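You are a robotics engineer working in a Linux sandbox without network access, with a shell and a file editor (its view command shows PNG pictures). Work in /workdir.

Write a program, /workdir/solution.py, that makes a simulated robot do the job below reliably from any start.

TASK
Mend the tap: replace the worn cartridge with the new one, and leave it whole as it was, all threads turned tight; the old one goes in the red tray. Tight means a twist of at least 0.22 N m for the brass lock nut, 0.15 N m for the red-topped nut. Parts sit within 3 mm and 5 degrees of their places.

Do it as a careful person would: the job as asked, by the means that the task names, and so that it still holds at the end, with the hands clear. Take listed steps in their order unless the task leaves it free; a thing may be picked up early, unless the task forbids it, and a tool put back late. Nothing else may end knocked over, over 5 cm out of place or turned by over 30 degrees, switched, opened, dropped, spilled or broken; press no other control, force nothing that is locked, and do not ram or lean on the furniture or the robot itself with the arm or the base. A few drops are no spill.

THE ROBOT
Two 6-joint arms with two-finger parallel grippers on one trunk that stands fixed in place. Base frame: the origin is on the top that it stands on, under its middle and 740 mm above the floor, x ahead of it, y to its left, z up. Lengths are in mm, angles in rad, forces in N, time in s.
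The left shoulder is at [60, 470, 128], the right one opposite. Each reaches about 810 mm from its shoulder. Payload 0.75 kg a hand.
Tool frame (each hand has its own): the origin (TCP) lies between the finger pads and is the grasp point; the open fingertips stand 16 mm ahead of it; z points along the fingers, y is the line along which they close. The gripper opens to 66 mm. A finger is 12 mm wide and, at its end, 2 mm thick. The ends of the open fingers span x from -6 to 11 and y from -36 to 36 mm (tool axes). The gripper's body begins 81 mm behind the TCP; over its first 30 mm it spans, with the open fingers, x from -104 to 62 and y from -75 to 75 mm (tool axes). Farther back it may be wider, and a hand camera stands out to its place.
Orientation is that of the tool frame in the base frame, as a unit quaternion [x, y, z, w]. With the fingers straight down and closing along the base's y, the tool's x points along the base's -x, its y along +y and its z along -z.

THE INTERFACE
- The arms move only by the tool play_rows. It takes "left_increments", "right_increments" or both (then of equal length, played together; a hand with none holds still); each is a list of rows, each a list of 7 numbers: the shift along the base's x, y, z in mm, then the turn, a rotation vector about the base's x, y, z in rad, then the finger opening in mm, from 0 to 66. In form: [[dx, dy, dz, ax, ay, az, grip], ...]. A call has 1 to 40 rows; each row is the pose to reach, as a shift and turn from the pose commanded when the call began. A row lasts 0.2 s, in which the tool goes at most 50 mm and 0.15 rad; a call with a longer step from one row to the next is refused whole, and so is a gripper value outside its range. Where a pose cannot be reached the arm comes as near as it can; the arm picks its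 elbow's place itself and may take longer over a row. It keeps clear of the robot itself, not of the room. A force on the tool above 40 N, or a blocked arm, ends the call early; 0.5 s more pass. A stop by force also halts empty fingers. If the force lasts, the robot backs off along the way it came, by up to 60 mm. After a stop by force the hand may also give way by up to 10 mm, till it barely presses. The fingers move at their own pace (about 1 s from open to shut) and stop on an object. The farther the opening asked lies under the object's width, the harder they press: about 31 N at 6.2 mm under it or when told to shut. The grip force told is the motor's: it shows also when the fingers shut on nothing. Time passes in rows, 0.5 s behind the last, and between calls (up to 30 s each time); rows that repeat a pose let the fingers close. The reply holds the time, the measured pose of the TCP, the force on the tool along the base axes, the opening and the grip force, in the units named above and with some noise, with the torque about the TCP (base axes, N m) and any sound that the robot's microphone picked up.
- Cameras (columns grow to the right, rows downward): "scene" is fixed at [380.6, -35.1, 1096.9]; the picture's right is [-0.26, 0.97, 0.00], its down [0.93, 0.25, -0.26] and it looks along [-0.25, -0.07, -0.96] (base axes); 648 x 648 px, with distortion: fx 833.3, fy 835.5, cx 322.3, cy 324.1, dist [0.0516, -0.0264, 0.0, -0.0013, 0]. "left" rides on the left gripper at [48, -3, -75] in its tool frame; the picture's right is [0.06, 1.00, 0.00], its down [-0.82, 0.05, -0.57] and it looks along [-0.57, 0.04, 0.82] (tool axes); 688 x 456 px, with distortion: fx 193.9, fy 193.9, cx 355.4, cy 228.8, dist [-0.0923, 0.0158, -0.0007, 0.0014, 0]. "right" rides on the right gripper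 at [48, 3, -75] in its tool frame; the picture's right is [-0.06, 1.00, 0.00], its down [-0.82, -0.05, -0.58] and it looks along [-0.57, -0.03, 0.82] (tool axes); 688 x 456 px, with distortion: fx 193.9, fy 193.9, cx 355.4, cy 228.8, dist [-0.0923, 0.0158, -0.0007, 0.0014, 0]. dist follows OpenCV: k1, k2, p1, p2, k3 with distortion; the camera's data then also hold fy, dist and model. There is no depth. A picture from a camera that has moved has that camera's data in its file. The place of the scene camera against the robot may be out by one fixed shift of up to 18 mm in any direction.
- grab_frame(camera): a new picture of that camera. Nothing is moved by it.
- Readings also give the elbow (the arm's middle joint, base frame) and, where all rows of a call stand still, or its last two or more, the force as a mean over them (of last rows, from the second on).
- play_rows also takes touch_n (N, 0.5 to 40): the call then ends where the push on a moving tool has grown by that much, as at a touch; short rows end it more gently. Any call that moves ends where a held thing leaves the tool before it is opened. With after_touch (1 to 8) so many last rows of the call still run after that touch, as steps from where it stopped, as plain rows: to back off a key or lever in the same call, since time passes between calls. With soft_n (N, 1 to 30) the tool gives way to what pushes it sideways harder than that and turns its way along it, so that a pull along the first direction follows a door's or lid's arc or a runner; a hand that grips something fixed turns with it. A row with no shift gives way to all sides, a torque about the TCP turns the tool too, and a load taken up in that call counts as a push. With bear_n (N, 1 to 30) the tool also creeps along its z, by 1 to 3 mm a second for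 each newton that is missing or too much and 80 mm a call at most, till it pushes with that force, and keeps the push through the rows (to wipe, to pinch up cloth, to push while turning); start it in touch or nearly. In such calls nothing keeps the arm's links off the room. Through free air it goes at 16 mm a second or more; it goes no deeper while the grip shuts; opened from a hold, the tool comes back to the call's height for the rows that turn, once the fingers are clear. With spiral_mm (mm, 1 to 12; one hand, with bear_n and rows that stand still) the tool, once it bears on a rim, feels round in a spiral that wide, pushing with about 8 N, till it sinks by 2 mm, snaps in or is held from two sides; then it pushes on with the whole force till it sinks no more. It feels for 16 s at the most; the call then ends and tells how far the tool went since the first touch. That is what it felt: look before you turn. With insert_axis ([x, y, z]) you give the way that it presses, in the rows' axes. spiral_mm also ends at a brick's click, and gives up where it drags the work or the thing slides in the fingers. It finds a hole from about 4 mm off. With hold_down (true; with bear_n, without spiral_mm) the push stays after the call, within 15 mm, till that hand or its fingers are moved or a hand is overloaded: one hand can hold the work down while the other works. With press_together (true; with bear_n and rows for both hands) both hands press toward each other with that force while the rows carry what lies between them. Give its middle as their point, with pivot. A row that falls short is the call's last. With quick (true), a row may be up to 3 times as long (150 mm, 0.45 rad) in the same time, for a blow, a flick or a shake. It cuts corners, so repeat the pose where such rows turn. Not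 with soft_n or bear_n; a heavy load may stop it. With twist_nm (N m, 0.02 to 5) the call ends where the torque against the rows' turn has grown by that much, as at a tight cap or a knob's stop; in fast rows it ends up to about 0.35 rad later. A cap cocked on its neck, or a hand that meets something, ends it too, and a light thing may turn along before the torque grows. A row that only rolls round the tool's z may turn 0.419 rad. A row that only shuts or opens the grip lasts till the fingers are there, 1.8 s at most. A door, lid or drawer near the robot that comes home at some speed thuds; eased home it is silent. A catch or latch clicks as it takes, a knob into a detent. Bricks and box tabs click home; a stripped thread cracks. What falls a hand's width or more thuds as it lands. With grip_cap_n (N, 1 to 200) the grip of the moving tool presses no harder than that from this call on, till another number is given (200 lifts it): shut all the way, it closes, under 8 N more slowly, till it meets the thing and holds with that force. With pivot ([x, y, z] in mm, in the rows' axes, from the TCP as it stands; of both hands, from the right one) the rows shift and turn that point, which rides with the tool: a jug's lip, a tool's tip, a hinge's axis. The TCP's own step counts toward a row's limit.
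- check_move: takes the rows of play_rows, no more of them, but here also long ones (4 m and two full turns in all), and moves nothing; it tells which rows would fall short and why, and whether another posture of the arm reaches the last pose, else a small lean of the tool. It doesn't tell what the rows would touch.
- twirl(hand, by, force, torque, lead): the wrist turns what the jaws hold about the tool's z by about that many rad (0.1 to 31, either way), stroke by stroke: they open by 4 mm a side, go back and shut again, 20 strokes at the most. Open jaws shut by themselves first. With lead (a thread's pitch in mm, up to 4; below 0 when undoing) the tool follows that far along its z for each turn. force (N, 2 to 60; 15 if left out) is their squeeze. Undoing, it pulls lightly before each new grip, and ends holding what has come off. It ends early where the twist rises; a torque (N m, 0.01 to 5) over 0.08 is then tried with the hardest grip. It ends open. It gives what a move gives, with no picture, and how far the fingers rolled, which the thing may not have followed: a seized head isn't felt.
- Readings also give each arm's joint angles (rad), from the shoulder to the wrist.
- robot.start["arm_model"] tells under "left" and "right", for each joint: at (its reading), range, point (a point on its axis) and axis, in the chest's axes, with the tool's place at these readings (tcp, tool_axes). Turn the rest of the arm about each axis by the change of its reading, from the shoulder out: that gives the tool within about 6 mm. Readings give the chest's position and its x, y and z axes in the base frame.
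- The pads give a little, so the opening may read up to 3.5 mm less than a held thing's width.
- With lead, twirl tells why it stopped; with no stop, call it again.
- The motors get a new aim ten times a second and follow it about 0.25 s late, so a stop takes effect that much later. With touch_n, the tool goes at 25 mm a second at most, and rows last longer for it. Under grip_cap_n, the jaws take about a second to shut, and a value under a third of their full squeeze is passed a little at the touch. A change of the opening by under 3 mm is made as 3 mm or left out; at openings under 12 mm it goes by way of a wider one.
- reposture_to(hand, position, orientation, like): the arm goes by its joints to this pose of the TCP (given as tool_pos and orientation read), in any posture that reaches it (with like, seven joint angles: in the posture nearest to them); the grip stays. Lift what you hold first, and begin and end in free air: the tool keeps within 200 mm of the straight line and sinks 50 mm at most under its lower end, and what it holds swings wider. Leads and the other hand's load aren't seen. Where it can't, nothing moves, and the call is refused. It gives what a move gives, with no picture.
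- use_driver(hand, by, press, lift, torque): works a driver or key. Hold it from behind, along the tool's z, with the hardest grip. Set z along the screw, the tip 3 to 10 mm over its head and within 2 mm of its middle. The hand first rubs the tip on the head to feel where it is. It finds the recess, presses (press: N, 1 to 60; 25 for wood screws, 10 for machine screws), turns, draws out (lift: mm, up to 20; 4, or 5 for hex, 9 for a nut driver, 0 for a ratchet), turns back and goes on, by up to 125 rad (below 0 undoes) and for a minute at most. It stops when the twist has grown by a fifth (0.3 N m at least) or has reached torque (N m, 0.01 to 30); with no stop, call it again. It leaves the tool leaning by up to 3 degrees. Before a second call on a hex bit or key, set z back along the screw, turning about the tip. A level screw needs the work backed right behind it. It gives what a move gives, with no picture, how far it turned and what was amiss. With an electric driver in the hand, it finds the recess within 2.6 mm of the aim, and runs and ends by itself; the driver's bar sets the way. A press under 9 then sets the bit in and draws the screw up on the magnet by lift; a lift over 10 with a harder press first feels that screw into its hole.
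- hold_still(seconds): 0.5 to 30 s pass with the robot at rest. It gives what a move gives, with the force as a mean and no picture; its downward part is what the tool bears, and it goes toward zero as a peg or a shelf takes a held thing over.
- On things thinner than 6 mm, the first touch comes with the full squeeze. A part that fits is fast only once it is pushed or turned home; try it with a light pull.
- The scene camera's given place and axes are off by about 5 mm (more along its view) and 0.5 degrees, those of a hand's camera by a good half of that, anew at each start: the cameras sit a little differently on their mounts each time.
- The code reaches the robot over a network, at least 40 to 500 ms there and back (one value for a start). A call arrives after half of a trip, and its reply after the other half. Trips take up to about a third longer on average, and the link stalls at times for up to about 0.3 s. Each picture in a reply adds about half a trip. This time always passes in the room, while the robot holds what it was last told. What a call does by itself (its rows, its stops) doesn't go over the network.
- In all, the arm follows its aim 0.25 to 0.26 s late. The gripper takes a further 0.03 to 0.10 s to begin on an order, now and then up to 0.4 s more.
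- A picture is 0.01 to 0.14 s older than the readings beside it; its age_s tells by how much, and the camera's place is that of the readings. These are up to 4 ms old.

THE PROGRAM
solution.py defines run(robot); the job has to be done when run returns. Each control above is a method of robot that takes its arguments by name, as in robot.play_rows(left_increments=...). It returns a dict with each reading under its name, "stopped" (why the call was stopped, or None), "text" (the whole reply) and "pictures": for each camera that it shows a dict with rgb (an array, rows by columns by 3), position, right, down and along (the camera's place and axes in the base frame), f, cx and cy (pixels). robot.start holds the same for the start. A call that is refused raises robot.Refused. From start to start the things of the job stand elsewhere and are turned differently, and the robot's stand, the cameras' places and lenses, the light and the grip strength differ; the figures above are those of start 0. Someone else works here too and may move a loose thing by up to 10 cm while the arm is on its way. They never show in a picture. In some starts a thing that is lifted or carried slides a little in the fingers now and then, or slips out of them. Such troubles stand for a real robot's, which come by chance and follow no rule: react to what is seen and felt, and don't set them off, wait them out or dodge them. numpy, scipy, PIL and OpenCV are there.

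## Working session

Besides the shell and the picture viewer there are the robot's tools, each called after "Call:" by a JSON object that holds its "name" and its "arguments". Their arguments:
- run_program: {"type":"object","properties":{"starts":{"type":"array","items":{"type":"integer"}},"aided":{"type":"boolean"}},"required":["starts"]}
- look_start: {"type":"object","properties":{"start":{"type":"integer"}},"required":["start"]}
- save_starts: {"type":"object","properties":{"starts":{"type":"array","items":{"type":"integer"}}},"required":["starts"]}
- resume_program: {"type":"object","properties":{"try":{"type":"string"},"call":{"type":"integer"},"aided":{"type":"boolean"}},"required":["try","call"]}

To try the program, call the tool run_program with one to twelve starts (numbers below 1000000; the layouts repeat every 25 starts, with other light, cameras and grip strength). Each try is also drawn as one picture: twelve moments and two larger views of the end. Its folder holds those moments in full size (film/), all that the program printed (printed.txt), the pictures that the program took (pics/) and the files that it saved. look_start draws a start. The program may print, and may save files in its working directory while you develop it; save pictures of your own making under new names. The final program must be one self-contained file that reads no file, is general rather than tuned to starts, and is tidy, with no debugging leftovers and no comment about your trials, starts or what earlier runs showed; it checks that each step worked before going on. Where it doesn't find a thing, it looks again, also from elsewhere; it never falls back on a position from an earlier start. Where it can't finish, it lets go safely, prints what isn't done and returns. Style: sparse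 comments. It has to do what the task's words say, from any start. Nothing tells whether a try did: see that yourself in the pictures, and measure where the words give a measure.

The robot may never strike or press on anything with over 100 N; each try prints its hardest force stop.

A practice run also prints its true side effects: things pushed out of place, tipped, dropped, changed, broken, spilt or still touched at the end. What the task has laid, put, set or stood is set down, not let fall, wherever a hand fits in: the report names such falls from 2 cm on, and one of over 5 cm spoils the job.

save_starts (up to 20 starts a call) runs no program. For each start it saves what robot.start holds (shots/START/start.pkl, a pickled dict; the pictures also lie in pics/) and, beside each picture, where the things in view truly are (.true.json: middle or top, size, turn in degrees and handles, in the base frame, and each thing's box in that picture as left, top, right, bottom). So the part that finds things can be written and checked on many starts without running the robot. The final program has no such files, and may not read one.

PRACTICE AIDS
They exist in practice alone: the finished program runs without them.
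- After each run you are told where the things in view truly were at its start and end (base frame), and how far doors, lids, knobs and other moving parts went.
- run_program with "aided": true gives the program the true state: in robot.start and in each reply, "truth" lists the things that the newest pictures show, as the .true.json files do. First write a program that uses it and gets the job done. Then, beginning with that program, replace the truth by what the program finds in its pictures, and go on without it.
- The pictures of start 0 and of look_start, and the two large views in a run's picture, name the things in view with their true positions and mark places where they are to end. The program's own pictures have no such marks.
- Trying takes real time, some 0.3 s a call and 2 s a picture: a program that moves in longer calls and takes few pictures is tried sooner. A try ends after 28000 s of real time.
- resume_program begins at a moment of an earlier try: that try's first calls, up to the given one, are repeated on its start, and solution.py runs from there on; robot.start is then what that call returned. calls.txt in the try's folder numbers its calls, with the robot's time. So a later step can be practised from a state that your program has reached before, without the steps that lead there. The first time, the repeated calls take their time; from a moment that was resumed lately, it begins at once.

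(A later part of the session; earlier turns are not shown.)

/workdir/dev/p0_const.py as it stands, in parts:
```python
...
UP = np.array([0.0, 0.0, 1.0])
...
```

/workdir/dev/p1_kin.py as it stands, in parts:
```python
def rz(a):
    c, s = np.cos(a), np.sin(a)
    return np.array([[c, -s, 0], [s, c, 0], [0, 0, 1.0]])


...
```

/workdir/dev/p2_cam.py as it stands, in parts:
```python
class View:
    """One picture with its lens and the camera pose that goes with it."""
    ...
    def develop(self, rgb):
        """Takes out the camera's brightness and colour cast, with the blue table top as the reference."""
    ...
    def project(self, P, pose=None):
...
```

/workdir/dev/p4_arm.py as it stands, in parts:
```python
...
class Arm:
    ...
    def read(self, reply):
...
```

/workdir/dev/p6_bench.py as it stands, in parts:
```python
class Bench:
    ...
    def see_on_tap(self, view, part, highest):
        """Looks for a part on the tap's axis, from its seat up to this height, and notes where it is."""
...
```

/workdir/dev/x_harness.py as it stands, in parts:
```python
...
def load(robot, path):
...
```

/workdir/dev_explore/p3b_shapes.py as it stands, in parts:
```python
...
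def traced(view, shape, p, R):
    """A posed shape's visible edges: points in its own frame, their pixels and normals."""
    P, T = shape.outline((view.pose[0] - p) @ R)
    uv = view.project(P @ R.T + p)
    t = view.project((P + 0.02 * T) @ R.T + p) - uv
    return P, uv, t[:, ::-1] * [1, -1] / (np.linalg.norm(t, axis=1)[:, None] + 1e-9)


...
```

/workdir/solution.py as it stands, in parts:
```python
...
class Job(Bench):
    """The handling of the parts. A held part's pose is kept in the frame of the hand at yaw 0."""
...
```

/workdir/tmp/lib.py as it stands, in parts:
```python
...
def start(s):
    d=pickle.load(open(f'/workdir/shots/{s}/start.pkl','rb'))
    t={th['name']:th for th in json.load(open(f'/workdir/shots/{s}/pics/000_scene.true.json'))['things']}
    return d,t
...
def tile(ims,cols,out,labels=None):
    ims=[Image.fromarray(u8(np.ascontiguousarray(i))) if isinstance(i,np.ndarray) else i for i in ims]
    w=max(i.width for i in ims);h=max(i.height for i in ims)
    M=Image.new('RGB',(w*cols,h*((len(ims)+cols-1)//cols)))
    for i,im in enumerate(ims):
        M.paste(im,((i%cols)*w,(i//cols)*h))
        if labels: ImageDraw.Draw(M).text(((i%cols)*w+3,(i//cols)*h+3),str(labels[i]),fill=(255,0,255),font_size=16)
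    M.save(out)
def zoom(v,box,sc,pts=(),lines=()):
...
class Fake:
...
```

```bash
cd /workdir && cat dev/p3_edges.py dev/p3b_shapes.py dev/p3c_search.py dev/x_harness.py dev/e20.py dev/e21.py
```

```text
def ring(radius, z, n=32):
    a = np.arange(n) * 2 * np.pi / n
    out = np.c_[np.cos(a), np.sin(a), 0 * a]
    return out * radius + z * UP, out


def plate_outline():
    ends = [([s * PLATE[0], y, PLATE[2]], [s, 0, 0]) for s in (-1, 1) for y in np.arange(-58, 59, 4.0) if abs(y) > 13]
    sides = [([x, s * PLATE[1], PLATE[2]], [0, s, 0]) for s in (-1, 1) for x in np.arange(-44, 45, 3.0) if abs(x) > 16]
    return tuple(np.array(part, float) for part in zip(*(ends + sides)))


def finger_outline(opening):
    """Points and directions of the fingertips' silhouette in the tool frame, and the finger of each."""
    tip, heel = np.array([9.34, opening / 2 - 0.03, 16.56]), np.array([-2.51, opening / 2 + 1.02, 19.49])
    back, face = np.array([0.169, 0.546, -1]), np.array([-0.168, 0, -1])
    one = [(tip + back * t, -back) for t in np.arange(4, 17, 2.0)]
    one += [(tip + (heel - tip) * t, heel - tip) for t in (0.3, 0.45, 0.6, 0.75)]
    one += [(heel + face * t, face) for t in np.arange(4, 25, 2.5)]
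    P, T = (np.array(part) for part in zip(*one))
    return np.vstack([P, P * [1, -1, 1]]), np.vstack([T, T * [1, -1, 1]]), np.repeat([1, -1], len(P))


def normals(view, pose, P, out):
    """Pixels of points on a level outline, and the outline's outward normals in the picture."""
    uv = view.project(P, pose)
    t = view.project(P + 0.2 * np.cross(UP, out), pose) - uv
    n = np.c_[t[:, 1], -t[:, 0]]
    n /= np.linalg.norm(n, axis=1)[:, None] + 1e-9
    return uv, n * np.sign((n * (view.project(P + 0.2 * out, pose) - uv)).sum(1))[:, None]


def blueness(c):
    return (c[..., 2] - c[..., 0]) / (c[..., 2] + c[..., 0] + 1)


def plate_step(c, inner, outer):
    ok = (blueness(outer) > blueness(inner) + 0.07) & (abs(blueness(inner)) < 0.14) & (inner[..., 0] > outer[..., 0] + 20)
    return c[..., 0], ok & (outer[..., 2] > 0.35 * inner[..., 2])


def red_step(c, inner, outer):
    return c[..., 0] - c[..., 1], (inner[..., 0] > 1.8 * inner[..., 1]) & (outer[..., 0] < 1.6 * outer[..., 1] + 20)


def finger_step(c, inner, outer):
    return -c.mean(-1), (outer.min(-1) > inner.max(-1) + 20) & (np.ptp(inner, axis=-1) < 25)


def find_edges(view, uv, n, reach, step, least=6.0):
    """Strongest fall of step's signal along each normal: which were found, and their pixels."""
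    s = np.arange(-reach - 3, reach + 3.01, 0.25)
    c = view.sample(uv[:, None] + n[:, None] * s[:, None])
    signal, ok = step(c, np.roll(c, 10, 1), np.roll(c, -10, 1))
    g = -4 * ndi.gaussian_filter1d(signal, 3, axis=1, order=1)
    peak = ok & (g >= np.roll(g, 1, 1)) & (g > np.roll(g, -1, 1)) & (abs(s) <= reach) & (g > least)
    k, r = np.clip(np.argmax(np.where(peak, g, -1), 1), 1, len(s) - 2), np.arange(len(uv))
    shift = s[k] + 0.125 * (g[r, k - 1] - g[r, k + 1]) / np.minimum(g[r, k - 1] - 2 * g[r, k] + g[r, k + 1], -1e-6)
    return peak[r, k] & view.inside(uv, 6), uv + n * np.clip(shift, -reach - 1, reach + 1)[:, None]


def best_shift(view, uv, n, reach, signal):
    """The whole-pixel shift that puts an outline on the clearest fall of signal."""
    g = np.arange(-reach, reach + 1)
    shifts = np.stack(np.meshgrid(g, g), -1).reshape(-1, 1, 2)
    fall = view.sample(uv + shifts - 2 * n, signal) - view.sample(uv + shifts + 2 * n, signal)
    return shifts[np.clip(fall, -40, 40).sum(1).argmax(), 0]


def lathe(profile, creases=(), n=48):
    """Edge elements of a turned solid: point, direction, the normals either side, and whether it always shows."""
    profile = np.array(profile, float)
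    a = np.arange(n) * 2 * np.pi / n

    def spin(r, z, lag=0.0):
        return np.c_[r * np.cos(a + lag), r * np.sin(a + lag), z + 0 * a]

    runs = np.diff(profile, axis=0)
    faces = runs[:, ::-1] * [1, -1] / np.linalg.norm(runs, axis=1)[:, None]
    rows = []
    for k, (run, face) in enumerate(zip(runs, faces)):
        if k:
            thin = max(1, round(14 / profile[k, 0]))
            rows.append(np.c_[spin(*profile[k]), spin(1, 0, np.pi / 2), spin(*faces[k - 1]), spin(*face), [k in creases] * n][::thin])
        count = int(np.linalg.norm(run) / 2.2) if face[0] > 0.1 else 0
        for t in (np.arange(count) + 0.5) / max(count, 1):
            rows.append(np.c_[spin(*(profile[k] + t * run)), spin(*run), spin(*face, -np.pi / n), spin(*face, np.pi / n), 0 * a])
    return np.vstack(rows)


class Shape:
    """A turned part in its own frame: origin in the middle of its foot, z along its axis."""

    def __init__(self, profile, creases=(), knob=None):
        self.profile = np.array(profile, float)
        self.height = self.profile[:, 1].max()
        self.elements = lathe(profile, creases)
        for k in range(4 if knob else 0):
            turn = rz(k * np.pi / 2) @ ry(np.pi / 2)
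            e = lathe(knob[1], n=24)
            e[:, :12] = (e[:, :12].reshape(-1, 4, 3) @ turn.T).reshape(-1, 12)
            e[:, 2] += knob[0]
            self.elements = np.vstack([self.elements, e])

    def shows(self, P, eye):
        """Which points the part itself does not hide."""
        ray = (eye - P) / np.linalg.norm(eye - P, axis=1)[:, None]
        X = P[:, None] + ray[:, None] * np.arange(1.0, 60, 2.0)[:, None]
        wall = self.profile[1:-1]
        radius = np.interp(X[..., 2], wall[:, 1] + 1e-3 * np.arange(len(wall)), wall[:, 0], 0, 0)
        return ~(np.hypot(X[..., 0], X[..., 1]) < radius - 0.3).any(1)

    def outline(self, eye):
        """Points and directions of the edges seen from eye."""
        e = self.elements
        a, b = (((eye - e[:, :3]) * e[:, k:k + 3]).sum(1) > 0 for k in (6, 9))
        e = e[(a != b) | (a & (e[:, 12] > 0))]
        e = e[self.shows(e[:, :3], eye)]
        return e[:, :3], e[:, 3:6]


def colour_edges(view, uv, n, reach):
    """The clearest change of colour along each normal: which were found, and their pixels."""
    s = np.arange(-reach - 1, reach + 1.01, 0.25)
    c = view.sample(uv[:, None] + n[:, None] * s[:, None], view.tint)
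    g = np.linalg.norm(np.gradient(c, 0.25, axis=1), axis=2)
    g = ndi.gaussian_filter1d(g, 2, axis=1, mode='nearest')
    peak = (g >= np.roll(g, 1, 1)) & (g > np.roll(g, -1, 1)) & (abs(s) <= reach) & (g > 3.5)
    k = np.clip(np.where(peak, g / (1 + (s / reach) ** 2), -1).argmax(1), 1, len(s) - 2)
    r = np.arange(len(uv))
    shift = s[k] + 0.125 * (g[r, k - 1] - g[r, k + 1]) / np.minimum(g[r, k - 1] - 2 * g[r, k] + g[r, k + 1], -1e-6)
    return peak[r, k] & view.inside(uv, 4), uv + n * np.clip(shift, -reach, reach)[:, None]


def traced(view, shape, p, R):
    """A posed shape's visible edges: points in its own frame, their pixels and normals."""
    P, T = shape.outline((view.pose[0] - p) @ R)
    uv = view.project(P @ R.T + p)
    t = view.project((P + 0.02 * T) @ R.T + p) - uv
    return P, uv, t[:, ::-1] * [1, -1] / (np.linalg.norm(t, axis=1)[:, None] + 1e-9)


def fit_shape(view, shape, p, R, spread, reaches=(4, 2.5, 1.5)):
    """Refines a pose on the picture's edges; spread is how far its shift and turn may be out.

    Returns the pose and the share of the outline that lies on an edge.
    """
    x, spread = np.zeros(6), np.asarray(spread, float)

    def posed(x):
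        return p + x[:3], rotm(x[3:]) @ R

    def gaps(x):
        q, Q = posed(x)
        return ((view.project(P @ Q.T + q) - uv) * n).sum(1)

    for reach in reaches:
        P, uv, n = traced(view, shape, *posed(x))
        found, uv = colour_edges(view, uv, n, reach)
        J = np.array([(gaps(x + d) - gaps(x)) * 100 for d in np.diag(spread) / 100]).T
        for _ in range(6):
            e = gaps(x)
            w = found / (1 + (e / (0.25 * reach)) ** 2)
            x -= spread * np.linalg.solve((J.T * w) @ J + np.eye(6), (J.T * w) @ e + x / spread)
    return *posed(x), float(np.mean(found & (abs(gaps(x)) < 0.8)))


def lattice(middle, half, step):
    """A square of level points round middle."""
    g = np.arange(-half, half + 1e-6, step)
    return np.stack(np.meshgrid(g, g, [0.0], indexing='ij'), -1)[:, :, 0] + middle


def corners(x, y, z):
    return np.array([[a * x, b * y, z] for a in (1, -1) for b in (1, -1)], float)


def likeness(view, marks, places, R):
    """How well the coloured marks of a thing standing at each place agree with the picture, from 0 to 1."""
    shares = [view.shows(colour, places[:, None] + P @ R.T).mean(1) for colour, P in marks]
    return np.prod(np.array(shares) + 0.01, 0) ** (1 / len(marks))


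def guesses(view, marks, places, turns=(0.0,), apart=25.0, most=3, bias=0.0):
    """The likeliest places and turns for a thing with these marks, best first, each with its likeness."""
    places = places.reshape(-1, 3)
    colour, P = marks[0]
    places = places[view.shows(colour, places[:, None] + P[::3]).mean(1) > 0.3]
    scores = np.array([likeness(view, marks, places, rz(turn)) * (1 - bias * abs(turn)) for turn in turns])
    found = []
    while len(found) < most and scores.size and scores.max() > 0.3:
        k, best = np.unravel_index(scores.argmax(), scores.shape)
        near = np.linalg.norm(places - places[best], axis=1) < apart
        weight = np.maximum(scores - 0.93 * scores.max(), 0) * near
        weight /= weight.sum()
        turn = turns[k] + weight.sum(1) @ np.clip(wrap(np.array(turns) - turns[k]), -0.3, 0.3)
        found.append((weight.sum(0) @ places, turn, scores.max()))
        scores[:, near] = 0
    return found


def widest(mask, places):
    """The middle and radius of the largest disc in a mask over a lattice."""
    room = ndi.distance_transform_edt(np.pad(mask, 1))[1:-1, 1:-1] * CELL
    best = np.unravel_index(room.argmax(), room.shape)
    near = np.linalg.norm(places - places[best], axis=2) < 30
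    return places[near & (room >= room.max() - 3)].mean(0), room.max()


TAP_MARKS = [
    ('brass', ring(19, 103, 12)[0]),
    ('white', np.vstack([corners(44, 59, 13.5), corners(44, 35, 13.5), corners(22, 59, 13.5)])),
    ('table', np.vstack([corners(59, 58, 4), corners(59, 35, 4), corners(44, 74, 4), corners(25, 74, 4)])),
    ('thing', np.vstack([corners(44, 59, 13.5), [[0, -76, 2], [0, 76, 2]]])),
    ('thing', np.array([[65, 0, 50], [80, 0, 52], [95, 0, 52], [108, 0, 47], [115, 0, 35.0]]))]
RED_MARK = ('red', ring(5, 166, 6)[0])


def spot_tap(view, middle, half, marks=()):
    """The tap's place and turn in the view's frame, or None."""
    found = guesses(view, [*marks, *TAP_MARKS], lattice(middle, half, 4), np.arange(-24, 24) * np.pi / 24, 60, 1, 0.06)
    return found[0][:2] if found and found[0][2] > 0.65 else None


import pickle, os, time, copy, traceback
np.set_printoptions(precision=2, suppress=True, linewidth=200)
VIEWS, STATE = [], dict(label='', log=None)

class Counted:
    def __init__(self, robot, n=0):
        self._r, self.n, self.start, self.Refused = robot, n, robot.start, robot.Refused
    def inject(self, k):
        job, plan = STATE.get('job'), STATE.get('plan', {})
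        arm = job and job.busy
        if not arm or not arm.holds or STATE['k'] not in plan or not any(w in callers(9) for w in ('move', 'lower')): return False
        rows = k[arm.hand + '_increments']
        n = plan[STATE['k']]
        if n >= len(rows):
            plan[STATE['k']] -= len(rows); return False
        del plan[STATE['k']]
        rows += [list(rows[-1]) for _ in range(4)]
        for row in rows[n:n + 2]: row[6] = min(66.0, arm.opening + 7)
        del rows[min(n + 4, 40):]
        print('  INJECT', arm.holds.name, callers(5), 'from', arm.place().round(), 'row', n)
        return True
    def __getattr__(self, name):
        f = getattr(self._r, name)
        def call(*a, **k):
            self.n += 1
            STATE.setdefault('t0', time.time())
            if self.n > 1100 or time.time() - STATE['t0'] > 1900: raise SystemError('budget')
            cut = name == 'play_rows' and self.inject(k)
            r = f(*a, **k)
            if cut: r['stopped'] = 'injected slip'
            if name == 'grab_frame': STATE['truth'] = r.get('truth')
            return r
        return call

def log(*a):
    if STATE['log'] is None: STATE['log'] = open('log.txt', 'w')
    print(*a, file=STATE['log'], flush=True)

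def light(view):
    return {k: v for k, v in view.__dict__.items() if k not in ('rgb', 'tint', 'colours')}

def callers(most=3):
    import sys
    f, out = sys._getframe(2), []
    while f and len(out) < most:
        if f.f_code.co_name not in ('play', 'wrapped', '<genexpr>', '<lambda>', '<listcomp>'): out.append(f.f_code.co_name)
        f = f.f_back
    return '<'.join(out)

def instrument():
    send, look, fit = Arm.send, Arm.look, fit_shape
    def wrapped(arm, *a, **k):
        try: return send(arm, *a, **k)
        finally:
            p, R = arm.tool(); r, h = arm.reply, arm.hand
            extra = [l for l in r['text'].split('\n') if not l.startswith(('left_', 'right_', 'chest', 't:', 'stopped')) and 'joints allow' not in l]
            log('#%d t=%.0f %s %-28s p=%s tilt=%s yaw=%.2f open=%.1f gf=%.0f F=%s Mz=%.2f dev=%s %s %s' % (arm.robot.n, r['t'], h[0], callers(), np.round(p, 1), np.round(np.degrees(R[:2, 2]), 1), arm.yaw(), arm.opening,
                r[h + '_grip_force'], np.round(arm.force, 1), arm.torque[2], np.round((arm.aim + sag(arm.q) - arm.q) * 1e3).astype(int), r['stopped'] or '', extra or ''))
            if r['stopped'] or extra: print('  #%d %s %s %s' % (arm.robot.n, callers(), r['stopped'] or '', extra or ''))
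    Arm.send = wrapped
    def looked(arm):
        v = look(arm); v.call, v.hand, v.label = arm.robot.n, arm.hand, STATE['label'] + ' ' + callers()
        VIEWS.append(dict(light(v), cal=arm.cal.copy(), truth=STATE.get('truth')))
        pickle.dump(VIEWS, open('views.pkl', 'wb'))
        log('#%d LOOK %s' % (arm.robot.n, v.label), [(t['name'][:9], t['centre'], t['yaw'], t['tilt']) for t in STATE.get('truth') or [] if 'centre' in t] or '')
        return v
    Arm.look = looked
    def fitted(view, shape, p, R, *a):
        out = fit(view, shape, p, R, *a)
        log('     fit', callers(), 'from', np.round(p, 1), 'to', np.round(out[0], 1), np.round(np.degrees(rotv(out[1])), 1), '%.2f' % out[2])
        return out
    globals()['fit_shape'] = fitted

def save(name, job):
    st = copy.copy(job); st.robot = None; st.arms = []
    for a in job.arms:
        b = copy.copy(a); b.robot = None; b.reply = None; b.sightings = []; st.arms.append(b)
        if job.main is a: st.main = b
        if job.busy is a: st.busy = b
    def plain(o):
        return {k: v for k, v in o.__dict__.items() if k not in ('shape', 'marks', 'thread', 'holds', 'robot', 'reply', 'sightings')}
    pickle.dump(dict(n=job.robot.n, arms=[plain(a) for a in job.arms], parts=[plain(p) for p in job.parts], tray=job.tray, bare=job.bare,
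        main=job.arms.index(job.main), busy=job.arms.index(job.busy) if job.busy else None), open(name + '.pkl', 'wb'))

def load(robot, path):
    d = pickle.load(open(path, 'rb'))
    robot.start.setdefault('arm_model', pickle.load(open('/workdir/shots/0/start.pkl', 'rb'))['arm_model'])
    job = Job(Counted(robot, d['n']))
    for a, s in zip(job.arms, d['arms']): a.__dict__.update(s)
    for p, s in zip(job.parts, d['parts']): p.__dict__.update({k: s[k] for k in ('at', 'turn', 'axis', 'home_turn', 'on_tap', 'held')})
    job.tray, job.bare, job.main, job.busy = d['tray'], d['bare'], job.arms[d['main']], None if d['busy'] is None else job.arms[d['busy']]
    return job

def drive(robot, resume=None, first=0, last=10, plan=None, skip=False):
    instrument(); t0 = time.time()
    job = load(robot, resume) if resume else Job(Counted(robot))
    STATE.update(job=job, plan=plan or {}, k=-1)
    try:
        if not resume:
            STATE['label'] = 'survey'; job.survey()
            for a in job.arms: print(a.hand, a.cal[:3], np.degrees(a.cal[3:10]).round(1), a.cal[10:13].round(1), 'n', len(a.sightings), 'rms %.2f' % np.sqrt(np.mean(np.clip(a.misfit(a.cal)[16:], -3, 3) ** 2)))
            print('main', job.main.hand, 'tray', job.main.to_base(job.tray).round(), 'new', None if job.new.at is None else job.main.to_base(job.new.at).round())
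        for k, (step, part) in enumerate(job.steps()):
            if not first <= k < last: continue
            save('s%d' % k, job)
            STATE['label'] = '%s %s' % (step.__name__, part.name); log('====', k, STATE['label']); n = job.robot.n
            STATE['k'] = k
            try: job.carry_out(step, part)
            except Trouble as e:
                if not skip: raise
                print('SKIPPED', STATE['label'], repr(e)); part.at, part.on_tap = None, False
                if job.busy: job.busy.holds = None
                continue
            print('%d %-22s from call %3d  t=%.0f real=%.0f at=%s axis=%s' % (k, STATE['label'], n, job.busy.reply['t'], time.time() - t0, None if part.at is None else part.at.round(1), part.axis[:2].round(1)))
        save('s%d' % last, job); print('end at call', job.robot.n)
        if last == 10: job.park(job.busy)
    except Exception as e:
        print('FAILED at call', job.robot.n, repr(e)); print(traceback.format_exc()[-900:] if not isinstance(e, Trouble) else '')


def run(robot):
    drive(robot)


def run(robot):
    rng = np.random.default_rng(int(abs(robot.start['right_tool_pos'][0] * 10 + robot.start['left_tool_pos'][1] * 1000)))
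    drive(robot, last=6, plan={k: int(rng.integers(3, 50)) for k in range(6)}, skip=True)
```

```bash
cd /workdir && cat tmp/lib.py tmp/ed.py tmp/b8.py tmp/b7.py tmp/mkset.py
```

```text
import pickle,sys,json,glob,os
from PIL import Image, ImageDraw
for _f in sorted(glob.glob('/workdir/dev/p[0-9]*.py')): exec(open(_f).read())
np.set_printoptions(precision=2,suppress=True,linewidth=200)
def start(s):
    d=pickle.load(open(f'/workdir/shots/{s}/start.pkl','rb'))
    t={th['name']:th for th in json.load(open(f'/workdir/shots/{s}/pics/000_scene.true.json'))['things']}
    return d,t
def u8(a): return np.clip(a,0,255).astype(np.uint8)
def ortho(v,c,z,half,res=0.25,pose=None):
    g=np.arange(-half,half,res)
    X,Y=np.meshgrid(g,g,indexing='ij')
    P=np.stack([X+c[0],Y+c[1],0*X+z],-1)
    uv=v.project(P,pose).astype(np.float32)
    return u8(cv2.remap(v.rgb,uv[...,0],uv[...,1],cv2.INTER_CUBIC))
def tile(ims,cols,out,labels=None):
    ims=[Image.fromarray(u8(np.ascontiguousarray(i))) if isinstance(i,np.ndarray) else i for i in ims]
    w=max(i.width for i in ims);h=max(i.height for i in ims)
    M=Image.new('RGB',(w*cols,h*((len(ims)+cols-1)//cols)))
    for i,im in enumerate(ims):
        M.paste(im,((i%cols)*w,(i//cols)*h))
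        if labels: ImageDraw.Draw(M).text(((i%cols)*w+3,(i//cols)*h+3),str(labels[i]),fill=(255,0,255),font_size=16)
    M.save(out)
def zoom(v,box,sc,pts=(),lines=()):
    x0,y0,x1,y1=[int(b) for b in box]
    im=Image.fromarray(u8(v.rgb if hasattr(v,'rgb') else v)).crop((x0,y0,x1,y1)).resize((int((x1-x0)*sc),int((y1-y0)*sc)),Image.BICUBIC)
    d=ImageDraw.Draw(im)
    for uv,col in pts:
        for u,w in np.reshape(uv,(-1,2)):
            x,y=(u-x0+.5)*sc,(w-y0+.5)*sc
            d.ellipse((x-1.2,y-1.2,x+1.2,y+1.2),fill=col)
    for uv,col in lines:
        d.line([((u-x0+.5)*sc,(w-y0+.5)*sc) for u,w in uv],fill=col)
    return im
def side(v,c,z0,z1,half,res=0.2,pose=None,grid=10):
    p=(pose or v.pose)[0]
    n=np.array([c[0]-p[0],c[1]-p[1],0.]);n/=np.linalg.norm(n);t=np.array([n[1],-n[0],0])
    Z,A=np.meshgrid(np.arange(z1,z0,-res),np.arange(-half,half,res),indexing='ij')
    P=np.array([c[0],c[1],0.])+A[...,None]*t+Z[...,None]*UP
    uv=v.project(P,pose).astype(np.float32)
    im=Image.fromarray(u8(cv2.remap(v.rgb,uv[...,0],uv[...,1],cv2.INTER_CUBIC))); dr=ImageDraw.Draw(im)
    for z in range(int(np.ceil(z0/grid))*grid,z1+1,grid):
        dr.text((0,(z1-z)/res-5),str(z),fill=(255,0,0))
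        for a in range(-half//grid*grid,half+1,grid):
            x,y=(a+half)/res,(z1-z)/res
            dr.rectangle((x-1,y-1,x,y),fill=(255,0,0) if a else (0,255,0))
    return im
class Fake:
    Refused=Exception
    def __init__(s,start): s.start=start
def replay_view(arm,pic,reply):
    arm.read(reply); arm.robot.grab_frame=lambda camera:{'pictures':{camera:pic}}
    return arm.look()
exec(open('/workdir/dev/x_harness.py').read())
def views(run): return [mkview(d) for d in pickle.load(open(f'/workdir/runs/{run}/views.pkl','rb'))]
def getjob(run,k=0):
    d=pickle.load(open('/workdir/shots/0/start.pkl','rb'))
    return load(Fake(d),f'/workdir/runs/{run}/s{k}.pkl')
def views(run,sel=None):
    out=[]
    D=pickle.load(open(f'/workdir/runs/{run}/views.pkl','rb'))
    F=[f for f in sorted(glob.glob(f'/workdir/runs/{run}/pics/*.png'),key=lambda f:int(os.path.basename(f).split('_')[0])) if 'scene' not in f and not os.path.basename(f).startswith('000')]
    F=F[len(F)-len(D):] if len(F)>=len(D) else F
    for d,f in zip(D,F):
        if sel and not sel(d): continue
        d['rgb']=np.array(Image.open(f).convert('RGB')); d['file']=f
        v=View.__new__(View); v.__dict__.update(d); v.develop(v.rgb.astype(np.float32)); out.append(v)
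    return out
def sub(path, old, new):
    s=open(path).read(); assert s.count(old)==1,(path,old,s.count(old)); open(path,'w').write(s.replace(old,new))
def block(path, a, b, new):
    s=open(path).read(); i=s.index(a); j=s.index(b,i) if b else len(s); open(path,'w').write(s[:i]+new+s[j:])
B,J,A,P,H='dev/p6_bench.py','dev/p7_job.py','dev/p4_arm.py','dev/p5_parts.py','dev/x_harness.py'
exec(open('/workdir/tmp/lib.py').read())
S=pickle.load(open('/workdir/tmp/set.pkl','rb'))
def mk(d):
    v=View.__new__(View); v.__dict__.update(d); v.develop(np.array(Image.open(d['file']).convert('RGB')).astype(np.float32)); return v
import collections
res=collections.defaultdict(list)
L=[]
def log(*a): L.append(a)
for d in S:
    k=d['k']
    if not d['where'].startswith(('take_off<','fit<carry')): continue
    v=mk(d); j=Job(Fake(start(0)[0]))
    absent={0:None,1:0,2:1,3:2,4:3,5:3}[k]
    for kk,tag in ((k,d['where'][:4]),(absent,'absent')):
        if kk is None: continue
        part=j.parts[kk]; ok=j.see_on_tap(v,part,part.seat+(8 if tag=='absent' else 0)); w=L[-1][-1].split()
        res[kk,tag].append((ok,float(w[3]),float(w[5]),L[-1][2][2]-part.seat,float(w[1])))
for key in sorted(res):
    r=np.array(res[key]); print(key,len(r),'ok',r[:,0].sum(),'share',r[:,1].min(),r[:,1].max(),'like',r[:,2].min(),r[:,2].max(),'dz %.1f %.1f'%(r[:,3].min(),r[:,3].max()),'yaw',abs(r[:,4]).max())
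exec(open('/workdir/tmp/lib.py').read())
S=pickle.load(open('/workdir/tmp/set.pkl','rb'))
def mk(d):
    v=View.__new__(View); v.__dict__.update(d); v.develop(np.array(Image.open(d['file']).convert('RGB')).astype(np.float32)); return v
parts=tap_parts()
import collections
res=collections.defaultdict(list)
for d in S:
    k=d['k']
    if not(d['where'].startswith(('set_aside<','pick<','scrap<carry')) and k in d['tr']): continue
    v=mk(d); part=parts[k]; tr=d['tr'][k][0]; ground='red' if d['where'].startswith('scrap<') else 'table'
    marks = part.marks + [(ground, ring(part.radius + 9, 0, 12)[0])]
    for step in (1.5,4):
      G=guesses(v, marks, lattice(tr+[1,2,0], 40, step), part.turns)
      for reaches in ((5,3,1.5),(8,5,3,1.5)):
        best=(0,99,0,0)
        for p,turn,like in G:
            q,R,share=fit_shape(v, part.shape, p, rz(turn), [4, 4, 0.3, 1e-3, 1e-3, 0.15 if part.period else 1e-3], reaches)
            best=max(best,(share*like,np.linalg.norm((q-tr)[:2]),np.linalg.norm((p-tr)[:2]),like))
        res[k,step,reaches].append(best)
for key in sorted(res):
    r=np.array(res[key]); print(key,len(r),'score min %.2f med %.2f'%(r[:,0].min(),np.median(r[:,0])),'like min %.2f'%r[:,3].min(),'err med %.1f max %.1f'%(np.median(r[:,1]),r[:,1].max()),'guess max %.1f'%r[:,2].max())
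exec(open('/workdir/tmp/lib.py').read())
NAMES={'red-topped':0,'cross':1,'dome':2,'lock':3,'worn':4,'new':5}
TN={1:'cross',2:'gold',3:'brass',4:'worn',5:'new'}
H={1:14,2:20.5,3:14.5,4:44,5:44}
S=[]
for run in sorted(glob.glob('/workdir/runs/029_*')):
    run=run.split('/')[-1]; s=int(run.split('start')[1]); _,t=start(s%25)
    tap=np.array([*t['cross handle']['centre'][:2],0.])
    D=pickle.load(open(f'/workdir/runs/{run}/views.pkl','rb'))
    F=[f for f in sorted(glob.glob(f'/workdir/runs/{run}/pics/*.png'),key=lambda f:int(os.path.basename(f).split('_')[0])) if 'scene' not in f and not os.path.basename(f).startswith('000')]
    assert len(F)==len(D),(run,len(F),len(D))
    red=pickle.load(open(f'/workdir/runs/{run}/s1.pkl','rb'))['parts'][0]['at']
    for d,f in zip(D,F):
        w=d['label'].split()
        if w[0]=='survey': continue
        k=NAMES[w[1]]
        tr={kk:(np.array(x['centre'])-tap-H[kk]*UP,x['yaw']) for kk,n in TN.items() for x in d['truth'] or [] if x['name'].startswith(n) and 'centre' in x}
        tr[0]=(red,0)
        S.append(dict(d,file=f,k=k,tr=tr,run=run,step=w[0],where=w[-1],truth=None))
pickle.dump(S,open('/workdir/tmp/set.pkl','wb'))
import collections; print(collections.Counter((s['step'],s['where']) for s in S))
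```

```bash
cd /workdir && cat > tmp/b9.py <<'E'
exec(open('/workdir/tmp/lib.py').read())
S=pickle.load(open('/workdir/tmp/set.pkl','rb'))
def mk(d):
    v=View.__new__(View); v.__dict__.update(d); v.develop(np.array(Image.open(d['file']).convert('RGB')).astype(np.float32)); return v
L=[]
def log(*a): L.append(a)
ims=[];lab=[]
for d in S:
    k=d['k']
    if k!=1 or not d['where'].startswith(('take_off<','fit<carry')): continue
    v=mk(d); j=Job(Fake(start(0)[0])); part=j.parts[1]
    ok=j.see_on_tap(v,part,part.seat)
    print(d['run'],d['where'][:8],'true yaw',d['tr'].get(1,(0,None))[1],L[-1][2:], 'tapturn %.2f'%d['cal'][3])
    P,uv,n=traced(v,part.shape,part.at,rz(part.turn))
    c=v.project(part.at+15*UP)
    ims.append(zoom(v,(c[0]-65,c[1]-65,c[0]+65,c[1]+65),2.6,[(uv,(0,255,0))])); lab.append(d['run'][4:]+d['where'][:4])
tile(ims,5,'tmp/a.png',lab)
E
python3 tmp/b9.py
```

```text
029_start0 take_off true yaw 90.0 (array([  0.5,  -0. , 123.2]), 'yaw -0.00 share 0.61 like 1.01') tapturn 0.01
029_start0 fit<carr true yaw 90.0 (array([  0.2,   0.8, 123.8]), 'yaw -0.01 share 0.66 like 1.01') tapturn 0.01
029_start1 take_off true yaw 90.0 (array([  0.8,  -0. , 123.3]), 'yaw -0.19 share 0.59 like 1.01') tapturn 0.01
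029_start13 take_off true yaw 90.0 (array([  0.6,   0.1, 123.1]), 'yaw -0.01 share 0.59 like 1.01') tapturn -0.00
029_start18 take_off true yaw 90.0 (array([  0.6,   0.4, 123.1]), 'yaw 0.01 share 0.53 like 1.01') tapturn -0.01
029_start19 take_off true yaw -17.0 (array([  0.6,  -0.1, 123.2]), 'yaw -0.30 share 0.64 like 1.01') tapturn -0.01
029_start2 take_off true yaw 90.0 (array([  0.3,  -0.1, 123.5]), 'yaw -0.01 share 0.63 like 1.01') tapturn 0.02
029_start2 fit<carr true yaw 90.0 (array([ -0.5,  -0.1, 123.8]), 'yaw -0.01 share 0.72 like 1.01') tapturn 0.02
029_start21 take_off true yaw 90.0 (array([  0.4,  -0.2, 123.7]), 'yaw 0.01 share 0.65 like 1.01') tapturn 0.01
029_start22 take_off true yaw 90.0 (array([  0.8,  -0.3, 123.5]), 'yaw -0.00 share 0.67 like 1.01') tapturn -0.02
029_start22 fit<carr true yaw 90.0 (array([  0.1,   0. , 123.8]), 'yaw 0.01 share 0.70 like 1.01') tapturn -0.02
029_start24 take_off true yaw 90.0 (array([  0.2,  -0.4, 123.5]), 'yaw -0.01 share 0.63 like 1.01') tapturn 0.00
029_start5 take_off true yaw 90.0 (array([  0.3,  -0.2, 123.7]), 'yaw 0.00 share 0.66 like 1.01') tapturn 0.00
029_start5 fit<carr true yaw 90.0 (array([ -0.2,  -0.3, 123.9]), 'yaw -0.00 share 0.75 like 1.01') tapturn 0.00
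029_start6 take_off true yaw 90.0 (array([  0.5,  -0.2, 123.4]), 'yaw 0.02 share 0.56 like 1.01') tapturn 0.02
029_start6 fit<carr true yaw 91.0 (array([  0.7,  -1. , 123.4]), 'yaw 0.01 share 0.73 like 1.01') tapturn 0.02
029_start7 take_off true yaw 90.0 (array([  0.1,  -0. , 123.4]), 'yaw -0.00 share 0.62 like 1.01') tapturn -0.00
029_start7 fit<carr true yaw 90.0 (array([  0.1,   0.7, 123.2]), 'yaw 0.00 share 0.77 like 1.01') tapturn -0.00
```

View /workdir/tmp/a.png

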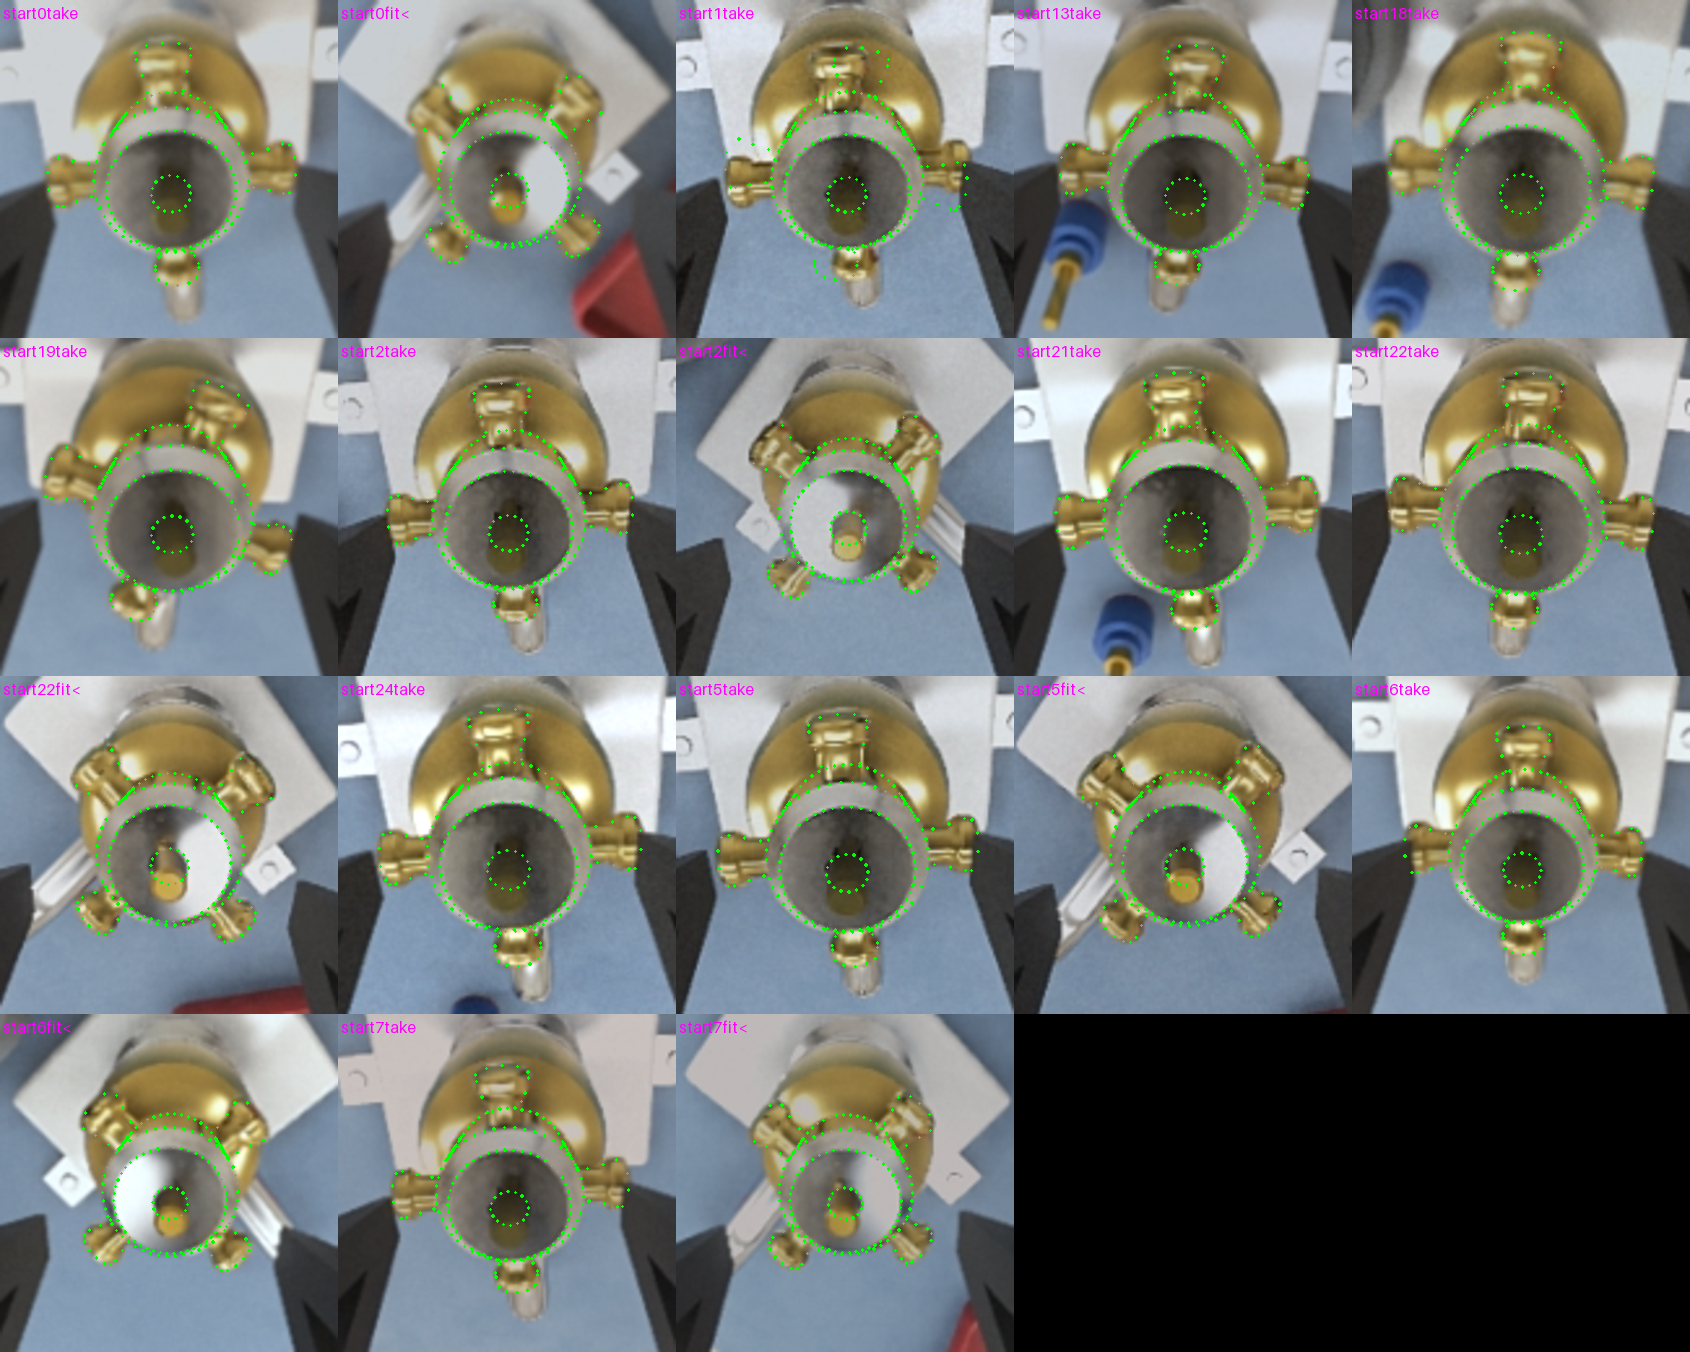

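```bash
cd /workdir && cat > tmp/c1.py <<'E'
exec(open('/workdir/tmp/lib.py').read())
for s in range(25):
    d,t=start(s)
    print(s,[(n[:10],v.get('yaw')) for n,v in t.items()])
print(json.dumps(t,indent=0)[:2500].replace('\n',' '))
E
python3 tmp/c1.py; grep -n "LOOK" runs/029_start19/log.txt | cut -c1-260 | head -20; ls runs/029_start19; head -c 1500 runs/029_start19/printed.txt
```

```text
0 [('new cartri', 72.0), ('cross hand', 90.0), ('gold dome ', 90.0), ('red-topped', 90.0), ('scrap tray', 96.0)]
1 [('new cartri', -72.0), ('cross hand', 90.0), ('gold dome ', 90.0), ('red-topped', 90.0), ('worn cartr', 90.0), ('scrap tray', 87.0), ('red tray', 87.0)]
2 [('new cartri', -117.0), ('cross hand', 90.0), ('gold dome ', 90.0), ('red-topped', 90.0), ('scrap tray', 74.0), ('red tray', 74.0)]
3 [('new cartri', 46.0), ('cross hand', 90.0), ('gold dome ', 90.0), ('red-topped', 90.0), ('scrap tray', 109.0), ('red tray', 109.0)]
4 [('new cartri', 154.0), ('cross hand', 90.0), ('gold dome ', 90.0), ('red-topped', 90.0), ('scrap tray', 72.0), ('red tray', 72.0)]
5 [('new cartri', 58.0), ('cross hand', 90.0), ('gold dome ', 90.0), ('scrap tray', 55.0)]
6 [('new cartri', -100.0), ('cross hand', 90.0), ('gold dome ', 90.0), ('scrap tray', 98.0), ('red tray', 98.0)]
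7 [('new cartri', -122.0), ('cross hand', 90.0), ('gold dome ', 90.0), ('red-topped', 90.0), ('scrap tray', 122.0)]
8 [('new cartri', -102.0), ('cross hand', 90.0), ('gold dome ', 90.0), ('red-topped', 90.0), ('worn cartr', 90.0), ('scrap tray', 75.0)]
9 [('new cartri', 30.0), ('cross hand', 90.0), ('gold dome ', 90.0), ('red-topped', 90.0), ('scrap tray', 77.0), ('red tray', 77.0)]
10 [('new cartri', 1.0), ('cross hand', 90.0), ('gold dome ', 90.0), ('red-topped', 90.0), ('scrap tray', 106.0), ('red tray', 106.0)]
11 [('new cartri', 157.0), ('cross hand', 90.0), ('gold dome ', 90.0), ('worn cartr', 90.0), ('scrap tray', 93.0), ('red tray', 93.0)]
12 [('new cartri', 123.0), ('cross hand', 90.0), ('gold dome ', 90.0), ('red-topped', 90.0), ('scrap tray', 95.0)]
13 [('new cartri', 96.0), ('cross hand', 90.0), ('gold dome ', 90.0), ('red-topped', 90.0), ('scrap tray', 116.0), ('red tray', 116.0)]
14 [('new cartri', 72.0), ('cross hand', 90.0), ('gold dome ', 90.0), ('red-topped', 90.0), ('scrap tray', 110.0), ('red tray', 110.0)]
15 [('new cartri', 126.0), ('cross hand', 90.0), ('gold dome ', 90.0), ('red-topped', 90.0), ('scrap tray', 80.0), ('red tray', 80.0)]
16 [('new cartri', 111.0), ('cross hand', 90.0), ('gold dome ', 90.0), ('scrap tray', 99.0), ('red tray', 99.0)]
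17 [('new cartri', 76.0), ('cross hand', 90.0), ('gold dome ', 90.0), ('red-topped', 90.0), ('scrap tray', 78.0)]
18 [('new cartri', 137.0), ('cross hand', 90.0), ('gold dome ', 90.0), ('scrap tray', 102.0), ('red tray', 102.0)]
19 [('new cartri', -68.0), ('cross hand', 90.0), ('gold dome ', 90.0), ('red-topped', 90.0), ('worn cartr', 90.0), ('scrap tray', 62.0), ('red tray', 62.0)]
20 [('new cartri', -78.0), ('cross hand', 90.0), ('gold dome ', 90.0), ('red-topped', 90.0), ('scrap tray', 106.0), ('red tray', 106.0)]
21 [('new cartri', -99.0), ('cross hand', 90.0), ('gold dome ', 90.0), ('red-topped', 90.0), ('scrap tray', 89.0)]
22 [('new cartri', -58.0), ('cross hand', 90.0), ('gold dome ', 90.0), ('red-topped', 90.0), ('scrap tray', 61.0), ('red tray', 61.0)]
23 [('new cartri', 16.0), ('cross hand', 90.0), ('gold dome ', 90.0), ('scrap tray', 124.0), ('red tray', 124.0)]
24 [('new cartri', 99.0), ('cross hand', 90.0), ('gold dome ', 90.0), ('red-topped', 90.0), ('scrap tray', 56.0)]
{ "new cartridge": { "name": "new cartridge", "centre": [ 279.0, -139.0, 44.0 ], "size": [ 32.0, 32.0, 88.0 ], "yaw": 99.0, "tilt": 0, "foot_top_z": [ 0.0, 88.0 ], "box": [ 330, 393, 349, 412 ] }, "cross handle": { "name": "cross handle", "centre": [ 115.0, -100.0, 138.0 ], "size": [ 59.0, 59.0, 28.0 ], "yaw": 90.0, "tilt": 0, "foot_top_z": [ 124.0, 152.0 ], "box": [ 310, 279, 345, 313 ] }, "gold dome cover": { "name": "gold dome cover", "centre": [ 115.0, -100.0, 99.0 ], "size": [ 57.0, 57.0, 40.0 ], "yaw": 90.0, "tilt": 0, "foot_top_z": [ 79.0, 119.0 ], "box": [ 311, 285, 344, 320 ] }, "red-topped nut": { "name": "red-topped nut", "top": [ -135.0, -100.0, 0.0 ], "size": [ 1280.0, 880.0 ], "yaw": 90.0, "box": [ 320, 285, 335, 302 ] }, "scrap tray": { "name": "scrap tray", "top": [ 132.0,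 154.0, 4.0 ], "size": [ 134.0, 134.0 ], "yaw": 56.0 } }
4:#5 LOOK survey find_tap<survey<drive [('new cartr', [163.0, -29.0, 44.0], -68.0, 0), ('cross han', [115.0, 100.0, 138.0], 90.0, 0), ('gold dome', [115.0, 100.0, 99.0], 90.0, 0), ('worn cart', [115.0, 100.0, 120.0], 90.0, 0), ('red tray', [181.0, 299.0, 15.0]
7:#8 LOOK survey look_from<vantage<calibrate [('new cartr', [163.0, -29.0, 44.0], -68.0, 0), ('cross han', [115.0, 100.0, 138.0], 90.0, 0), ('gold dome', [115.0, 100.0, 99.0], 90.0, 0), ('worn cart', [115.0, 100.0, 120.0], 90.0, 0), ('red tray', [181.0, 299.0,
10:#11 LOOK survey look_from<vantage<calibrate [('new cartr', [163.0, -29.0, 44.0], -68.0, 0), ('cross han', [115.0, 100.0, 138.0], 90.0, 0), ('gold dome', [115.0, 100.0, 99.0], 90.0, 0), ('worn cart', [115.0, 100.0, 120.0], 90.0, 0), ('red tray', [181.0, 299.
13:#14 LOOK survey look_from<vantage<calibrate [('new cartr', [163.0, -29.0, 44.0], -68.0, 0), ('cross han', [115.0, 100.0, 138.0], 90.0, 0), ('gold dome', [115.0, 100.0, 99.0], 90.0, 0), ('worn cart', [115.0, 100.0, 120.0], 90.0, 0), ('red tray', [181.0, 299.
16:#17 LOOK survey look_from<vantage<calibrate [('new cartr', [163.0, -29.0, 44.0], -68.0, 0), ('cross han', [115.0, 100.0, 138.0], 90.0, 0), ('gold dome', [115.0, 100.0, 99.0], 90.0, 0), ('worn cart', [115.0, 100.0, 120.0], 90.0, 0), ('red tray', [181.0, 299.
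19:#20 LOOK survey look_from<vantage<calibrate [('new cartr', [163.0, -29.0, 44.0], -68.0, 0), ('cross han', [115.0, 100.0, 138.0], 90.0, 0), ('gold dome', [115.0, 100.0, 99.0], 90.0, 0), ('worn cart', [115.0, 100.0, 120.0], 90.0, 0), ('red tray', [181.0, 299.
24:#25 LOOK survey look_from<vantage<calibrate [('new cartr', [163.0, -29.0, 44.0], -68.0, 0), ('cross han', [115.0, 100.0, 138.0], 90.0, 0), ('gold dome', [115.0, 100.0, 99.0], 90.0, 0), ('worn cart', [115.0, 100.0, 120.0], 90.0, 0), ('red tray', [181.0, 299.
27:#28 LOOK survey look_from<vantage<calibrate [('new cartr', [163.0, -29.0, 44.0], -68.0, 0), ('cross han', [115.0, 100.0, 138.0], 90.0, 0), ('gold dome', [115.0, 100.0, 99.0], 90.0, 0), ('worn cart', [115.0, 100.0, 120.0], 90.0, 0), ('red tray', [181.0, 299.
30:#31 LOOK survey look_from<vantage<calibrate [('new cartr', [163.0, -29.0, 44.0], -68.0, 0), ('cross han', [115.0, 100.0, 138.0], 90.0, 0), ('gold dome', [115.0, 100.0, 99.0], 90.0, 0), ('worn cart', [115.0, 100.0, 120.0], 90.0, 0), ('red tray', [181.0, 299.
33:#34 LOOK survey look_from<vantage<calibrate [('new cartr', [163.0, -29.0, 44.0], -68.0, 0), ('cross han', [115.0, 100.0, 138.0], 90.0, 0), ('gold dome', [115.0, 100.0, 99.0], 90.0, 0), ('worn cart', [115.0, 100.0, 120.0], 90.0, 0), ('red tray', [181.0, 299.
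36:#37 LOOK survey look_from<vantage<calibrate [('new cartr', [163.0, -29.0, 44.0], -68.0, 0), ('cross han', [115.0, 100.0, 138.0], 90.0, 0), ('gold dome', [115.0, 100.0, 99.0], 90.0, 0), ('worn cart', [115.0, 100.0, 120.0], 90.0, 0), ('red tray', [181.0, 299.
39:#40 LOOK survey look_from<vantage<calibrate [('new cartr', [163.0, -29.0, 44.0], -68.0, 0), ('cross han', [115.0, 100.0, 138.0], 90.0, 0), ('gold dome', [115.0, 100.0, 99.0], 90.0, 0), ('worn cart', [115.0, 100.0, 120.0], 90.0, 0), ('red tray', [181.0, 299.
55:#43 LOOK strip red-topped nut take_off<fetch<strip [('new cartr', [163.0, -29.0, 44.0], -68.0, 0), ('cross han', [115.0, 100.0, 138.0], 90.0, 0), ('gold dome', [115.0, 100.0, 99.0], 90.0, 0), ('worn cart', [115.0, 100.0, 120.0], 90.0, 0), ('red tray', [181.
110:#97 LOOK strip red-topped nut look_from<set_aside<strip [('new cartr', [163.0, -29.0, 44.0], -68.0, 0), ('cross han', [115.0, 100.0, 138.0], -17.0, 0), ('gold dome', [115.0, 100.0, 99.0], 90.0, 0), ('worn cart', [115.0, 100.0, 120.0], 90.0, 0), ('tap leafl
123:#109 LOOK strip red-topped nut set_aside<strip<carry_out [('new cartr', [163.0, -29.0, 44.0], -68.0, 0), ('cross han', [115.0, 100.0, 138.0], -17.0, 0), ('gold dome', [115.0, 100.0, 99.0], 90.0, 0), ('worn cart', [115.0, 100.0, 120.0], 90.0, 0), ('tap leaf
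130:#114 LOOK strip cross handle take_off<fetch<strip [('new cartr', [163.0, -29.0, 44.0], -68.0, 0), ('cross han', [115.0, 100.0, 138.0], -17.0, 0), ('gold dome', [115.0, 100.0, 99.0], 90.0, 0), ('worn cart', [115.0, 100.0, 120.0], 90.0, 0), ('red tray', [181
148:#124 LOOK strip cross handle look_from<set_aside<strip [('new cartr', [163.0, -29.0, 44.0], -68.0, 0), ('cross han', [49.0, 211.0, 160.0], -45.0, 0), ('gold dome', [115.0, 100.0, 99.0], 90.0, 0), ('worn cart', [115.0, 100.0, 120.0], 90.0, 0), ('red tray', 
160:#135 LOOK strip cross handle set_aside<strip<carry_out [('new cartr', [163.0, -29.0, 44.0], -68.0, 0), ('cross han', [13.0, 205.0, 14.0], -45.0, 0), ('gold dome', [115.0, 100.0, 99.0], 90.0, 0), ('worn cart', [115.0, 100.0, 120.0], 90.0, 0), ('red tray', [
167:#140 LOOK strip dome cover take_off<fetch<strip [('new cartr', [163.0, -29.0, 44.0], -68.0, 0), ('cross han', [13.0, 205.0, 14.0], -45.0, 0), ('brass loc', [115.0, 100.0, 95.0], 90.0, 0), ('gold dome', [115.0, 100.0, 99.0], 90.0, 0), ('worn cart', [115.0, 
177:#149 LOOK strip dome cover look_from<set_aside<strip [('new cartr', [163.0, -29.0, 44.0], -68.0, 0), ('cross han', [13.0, 205.0, 14.0], -45.0, 0), ('brass loc', [115.0, 100.0, 95.0], 90.0, 0), ('gold dome', [256.0, 54.0, 165.0], 173.0, 1), ('worn cart', [1
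calls.txt
film
film.png
log.txt
pics
printed.txt
s0.pkl
s1.pkl
s2.pkl
s3.pkl
s4.pkl
solution.py
views.pkl
right [104.57 103.11   3.4 ] [ 0.7 -0.  -0.3 -0.3  2.9  0.5  1.9] [-1.9 -2.9  4.4] n 13 rms 0.68
left [109.44  98.11  -3.56] [-0.3 -0.  -0.2  0.2  0.8  0.7 -3. ] [-0.7 -1.   4.7] n 18 rms 0.90
main left tray [176. 304.   0.] new [156. -33.  -4.]
0 strip red-topped nut   from call  40  t=220 real=225 at=[-130.4   28.3   -0.3] axis=[0.1 0.4]
1 strip cross handle     from call 109  t=266 real=270 at=[-101.1  106.8   -0.2] axis=[ 0.5 -0.1]
  #145 comes_loose<take_off<fetch  ['heard: pop']
2 strip dome cover       from call 135  t=314 real=310 at=[129.4 -81.4   0.7] axis=[-0.1  0.6]
3 strip lock nut         from call 161  t=458 real=433 at=[140.3  66.2   0.8] axis=[0.5 0.8]
  #242 move<take_off<fetch stopped in row 5 (left hand): the held thing left the tool; the commanded pose is now the measured one 
the worn cartridge slipped out of the fingers
FAILED at call 243 Lost('the worn cartridge slipped out of the fingers')
```

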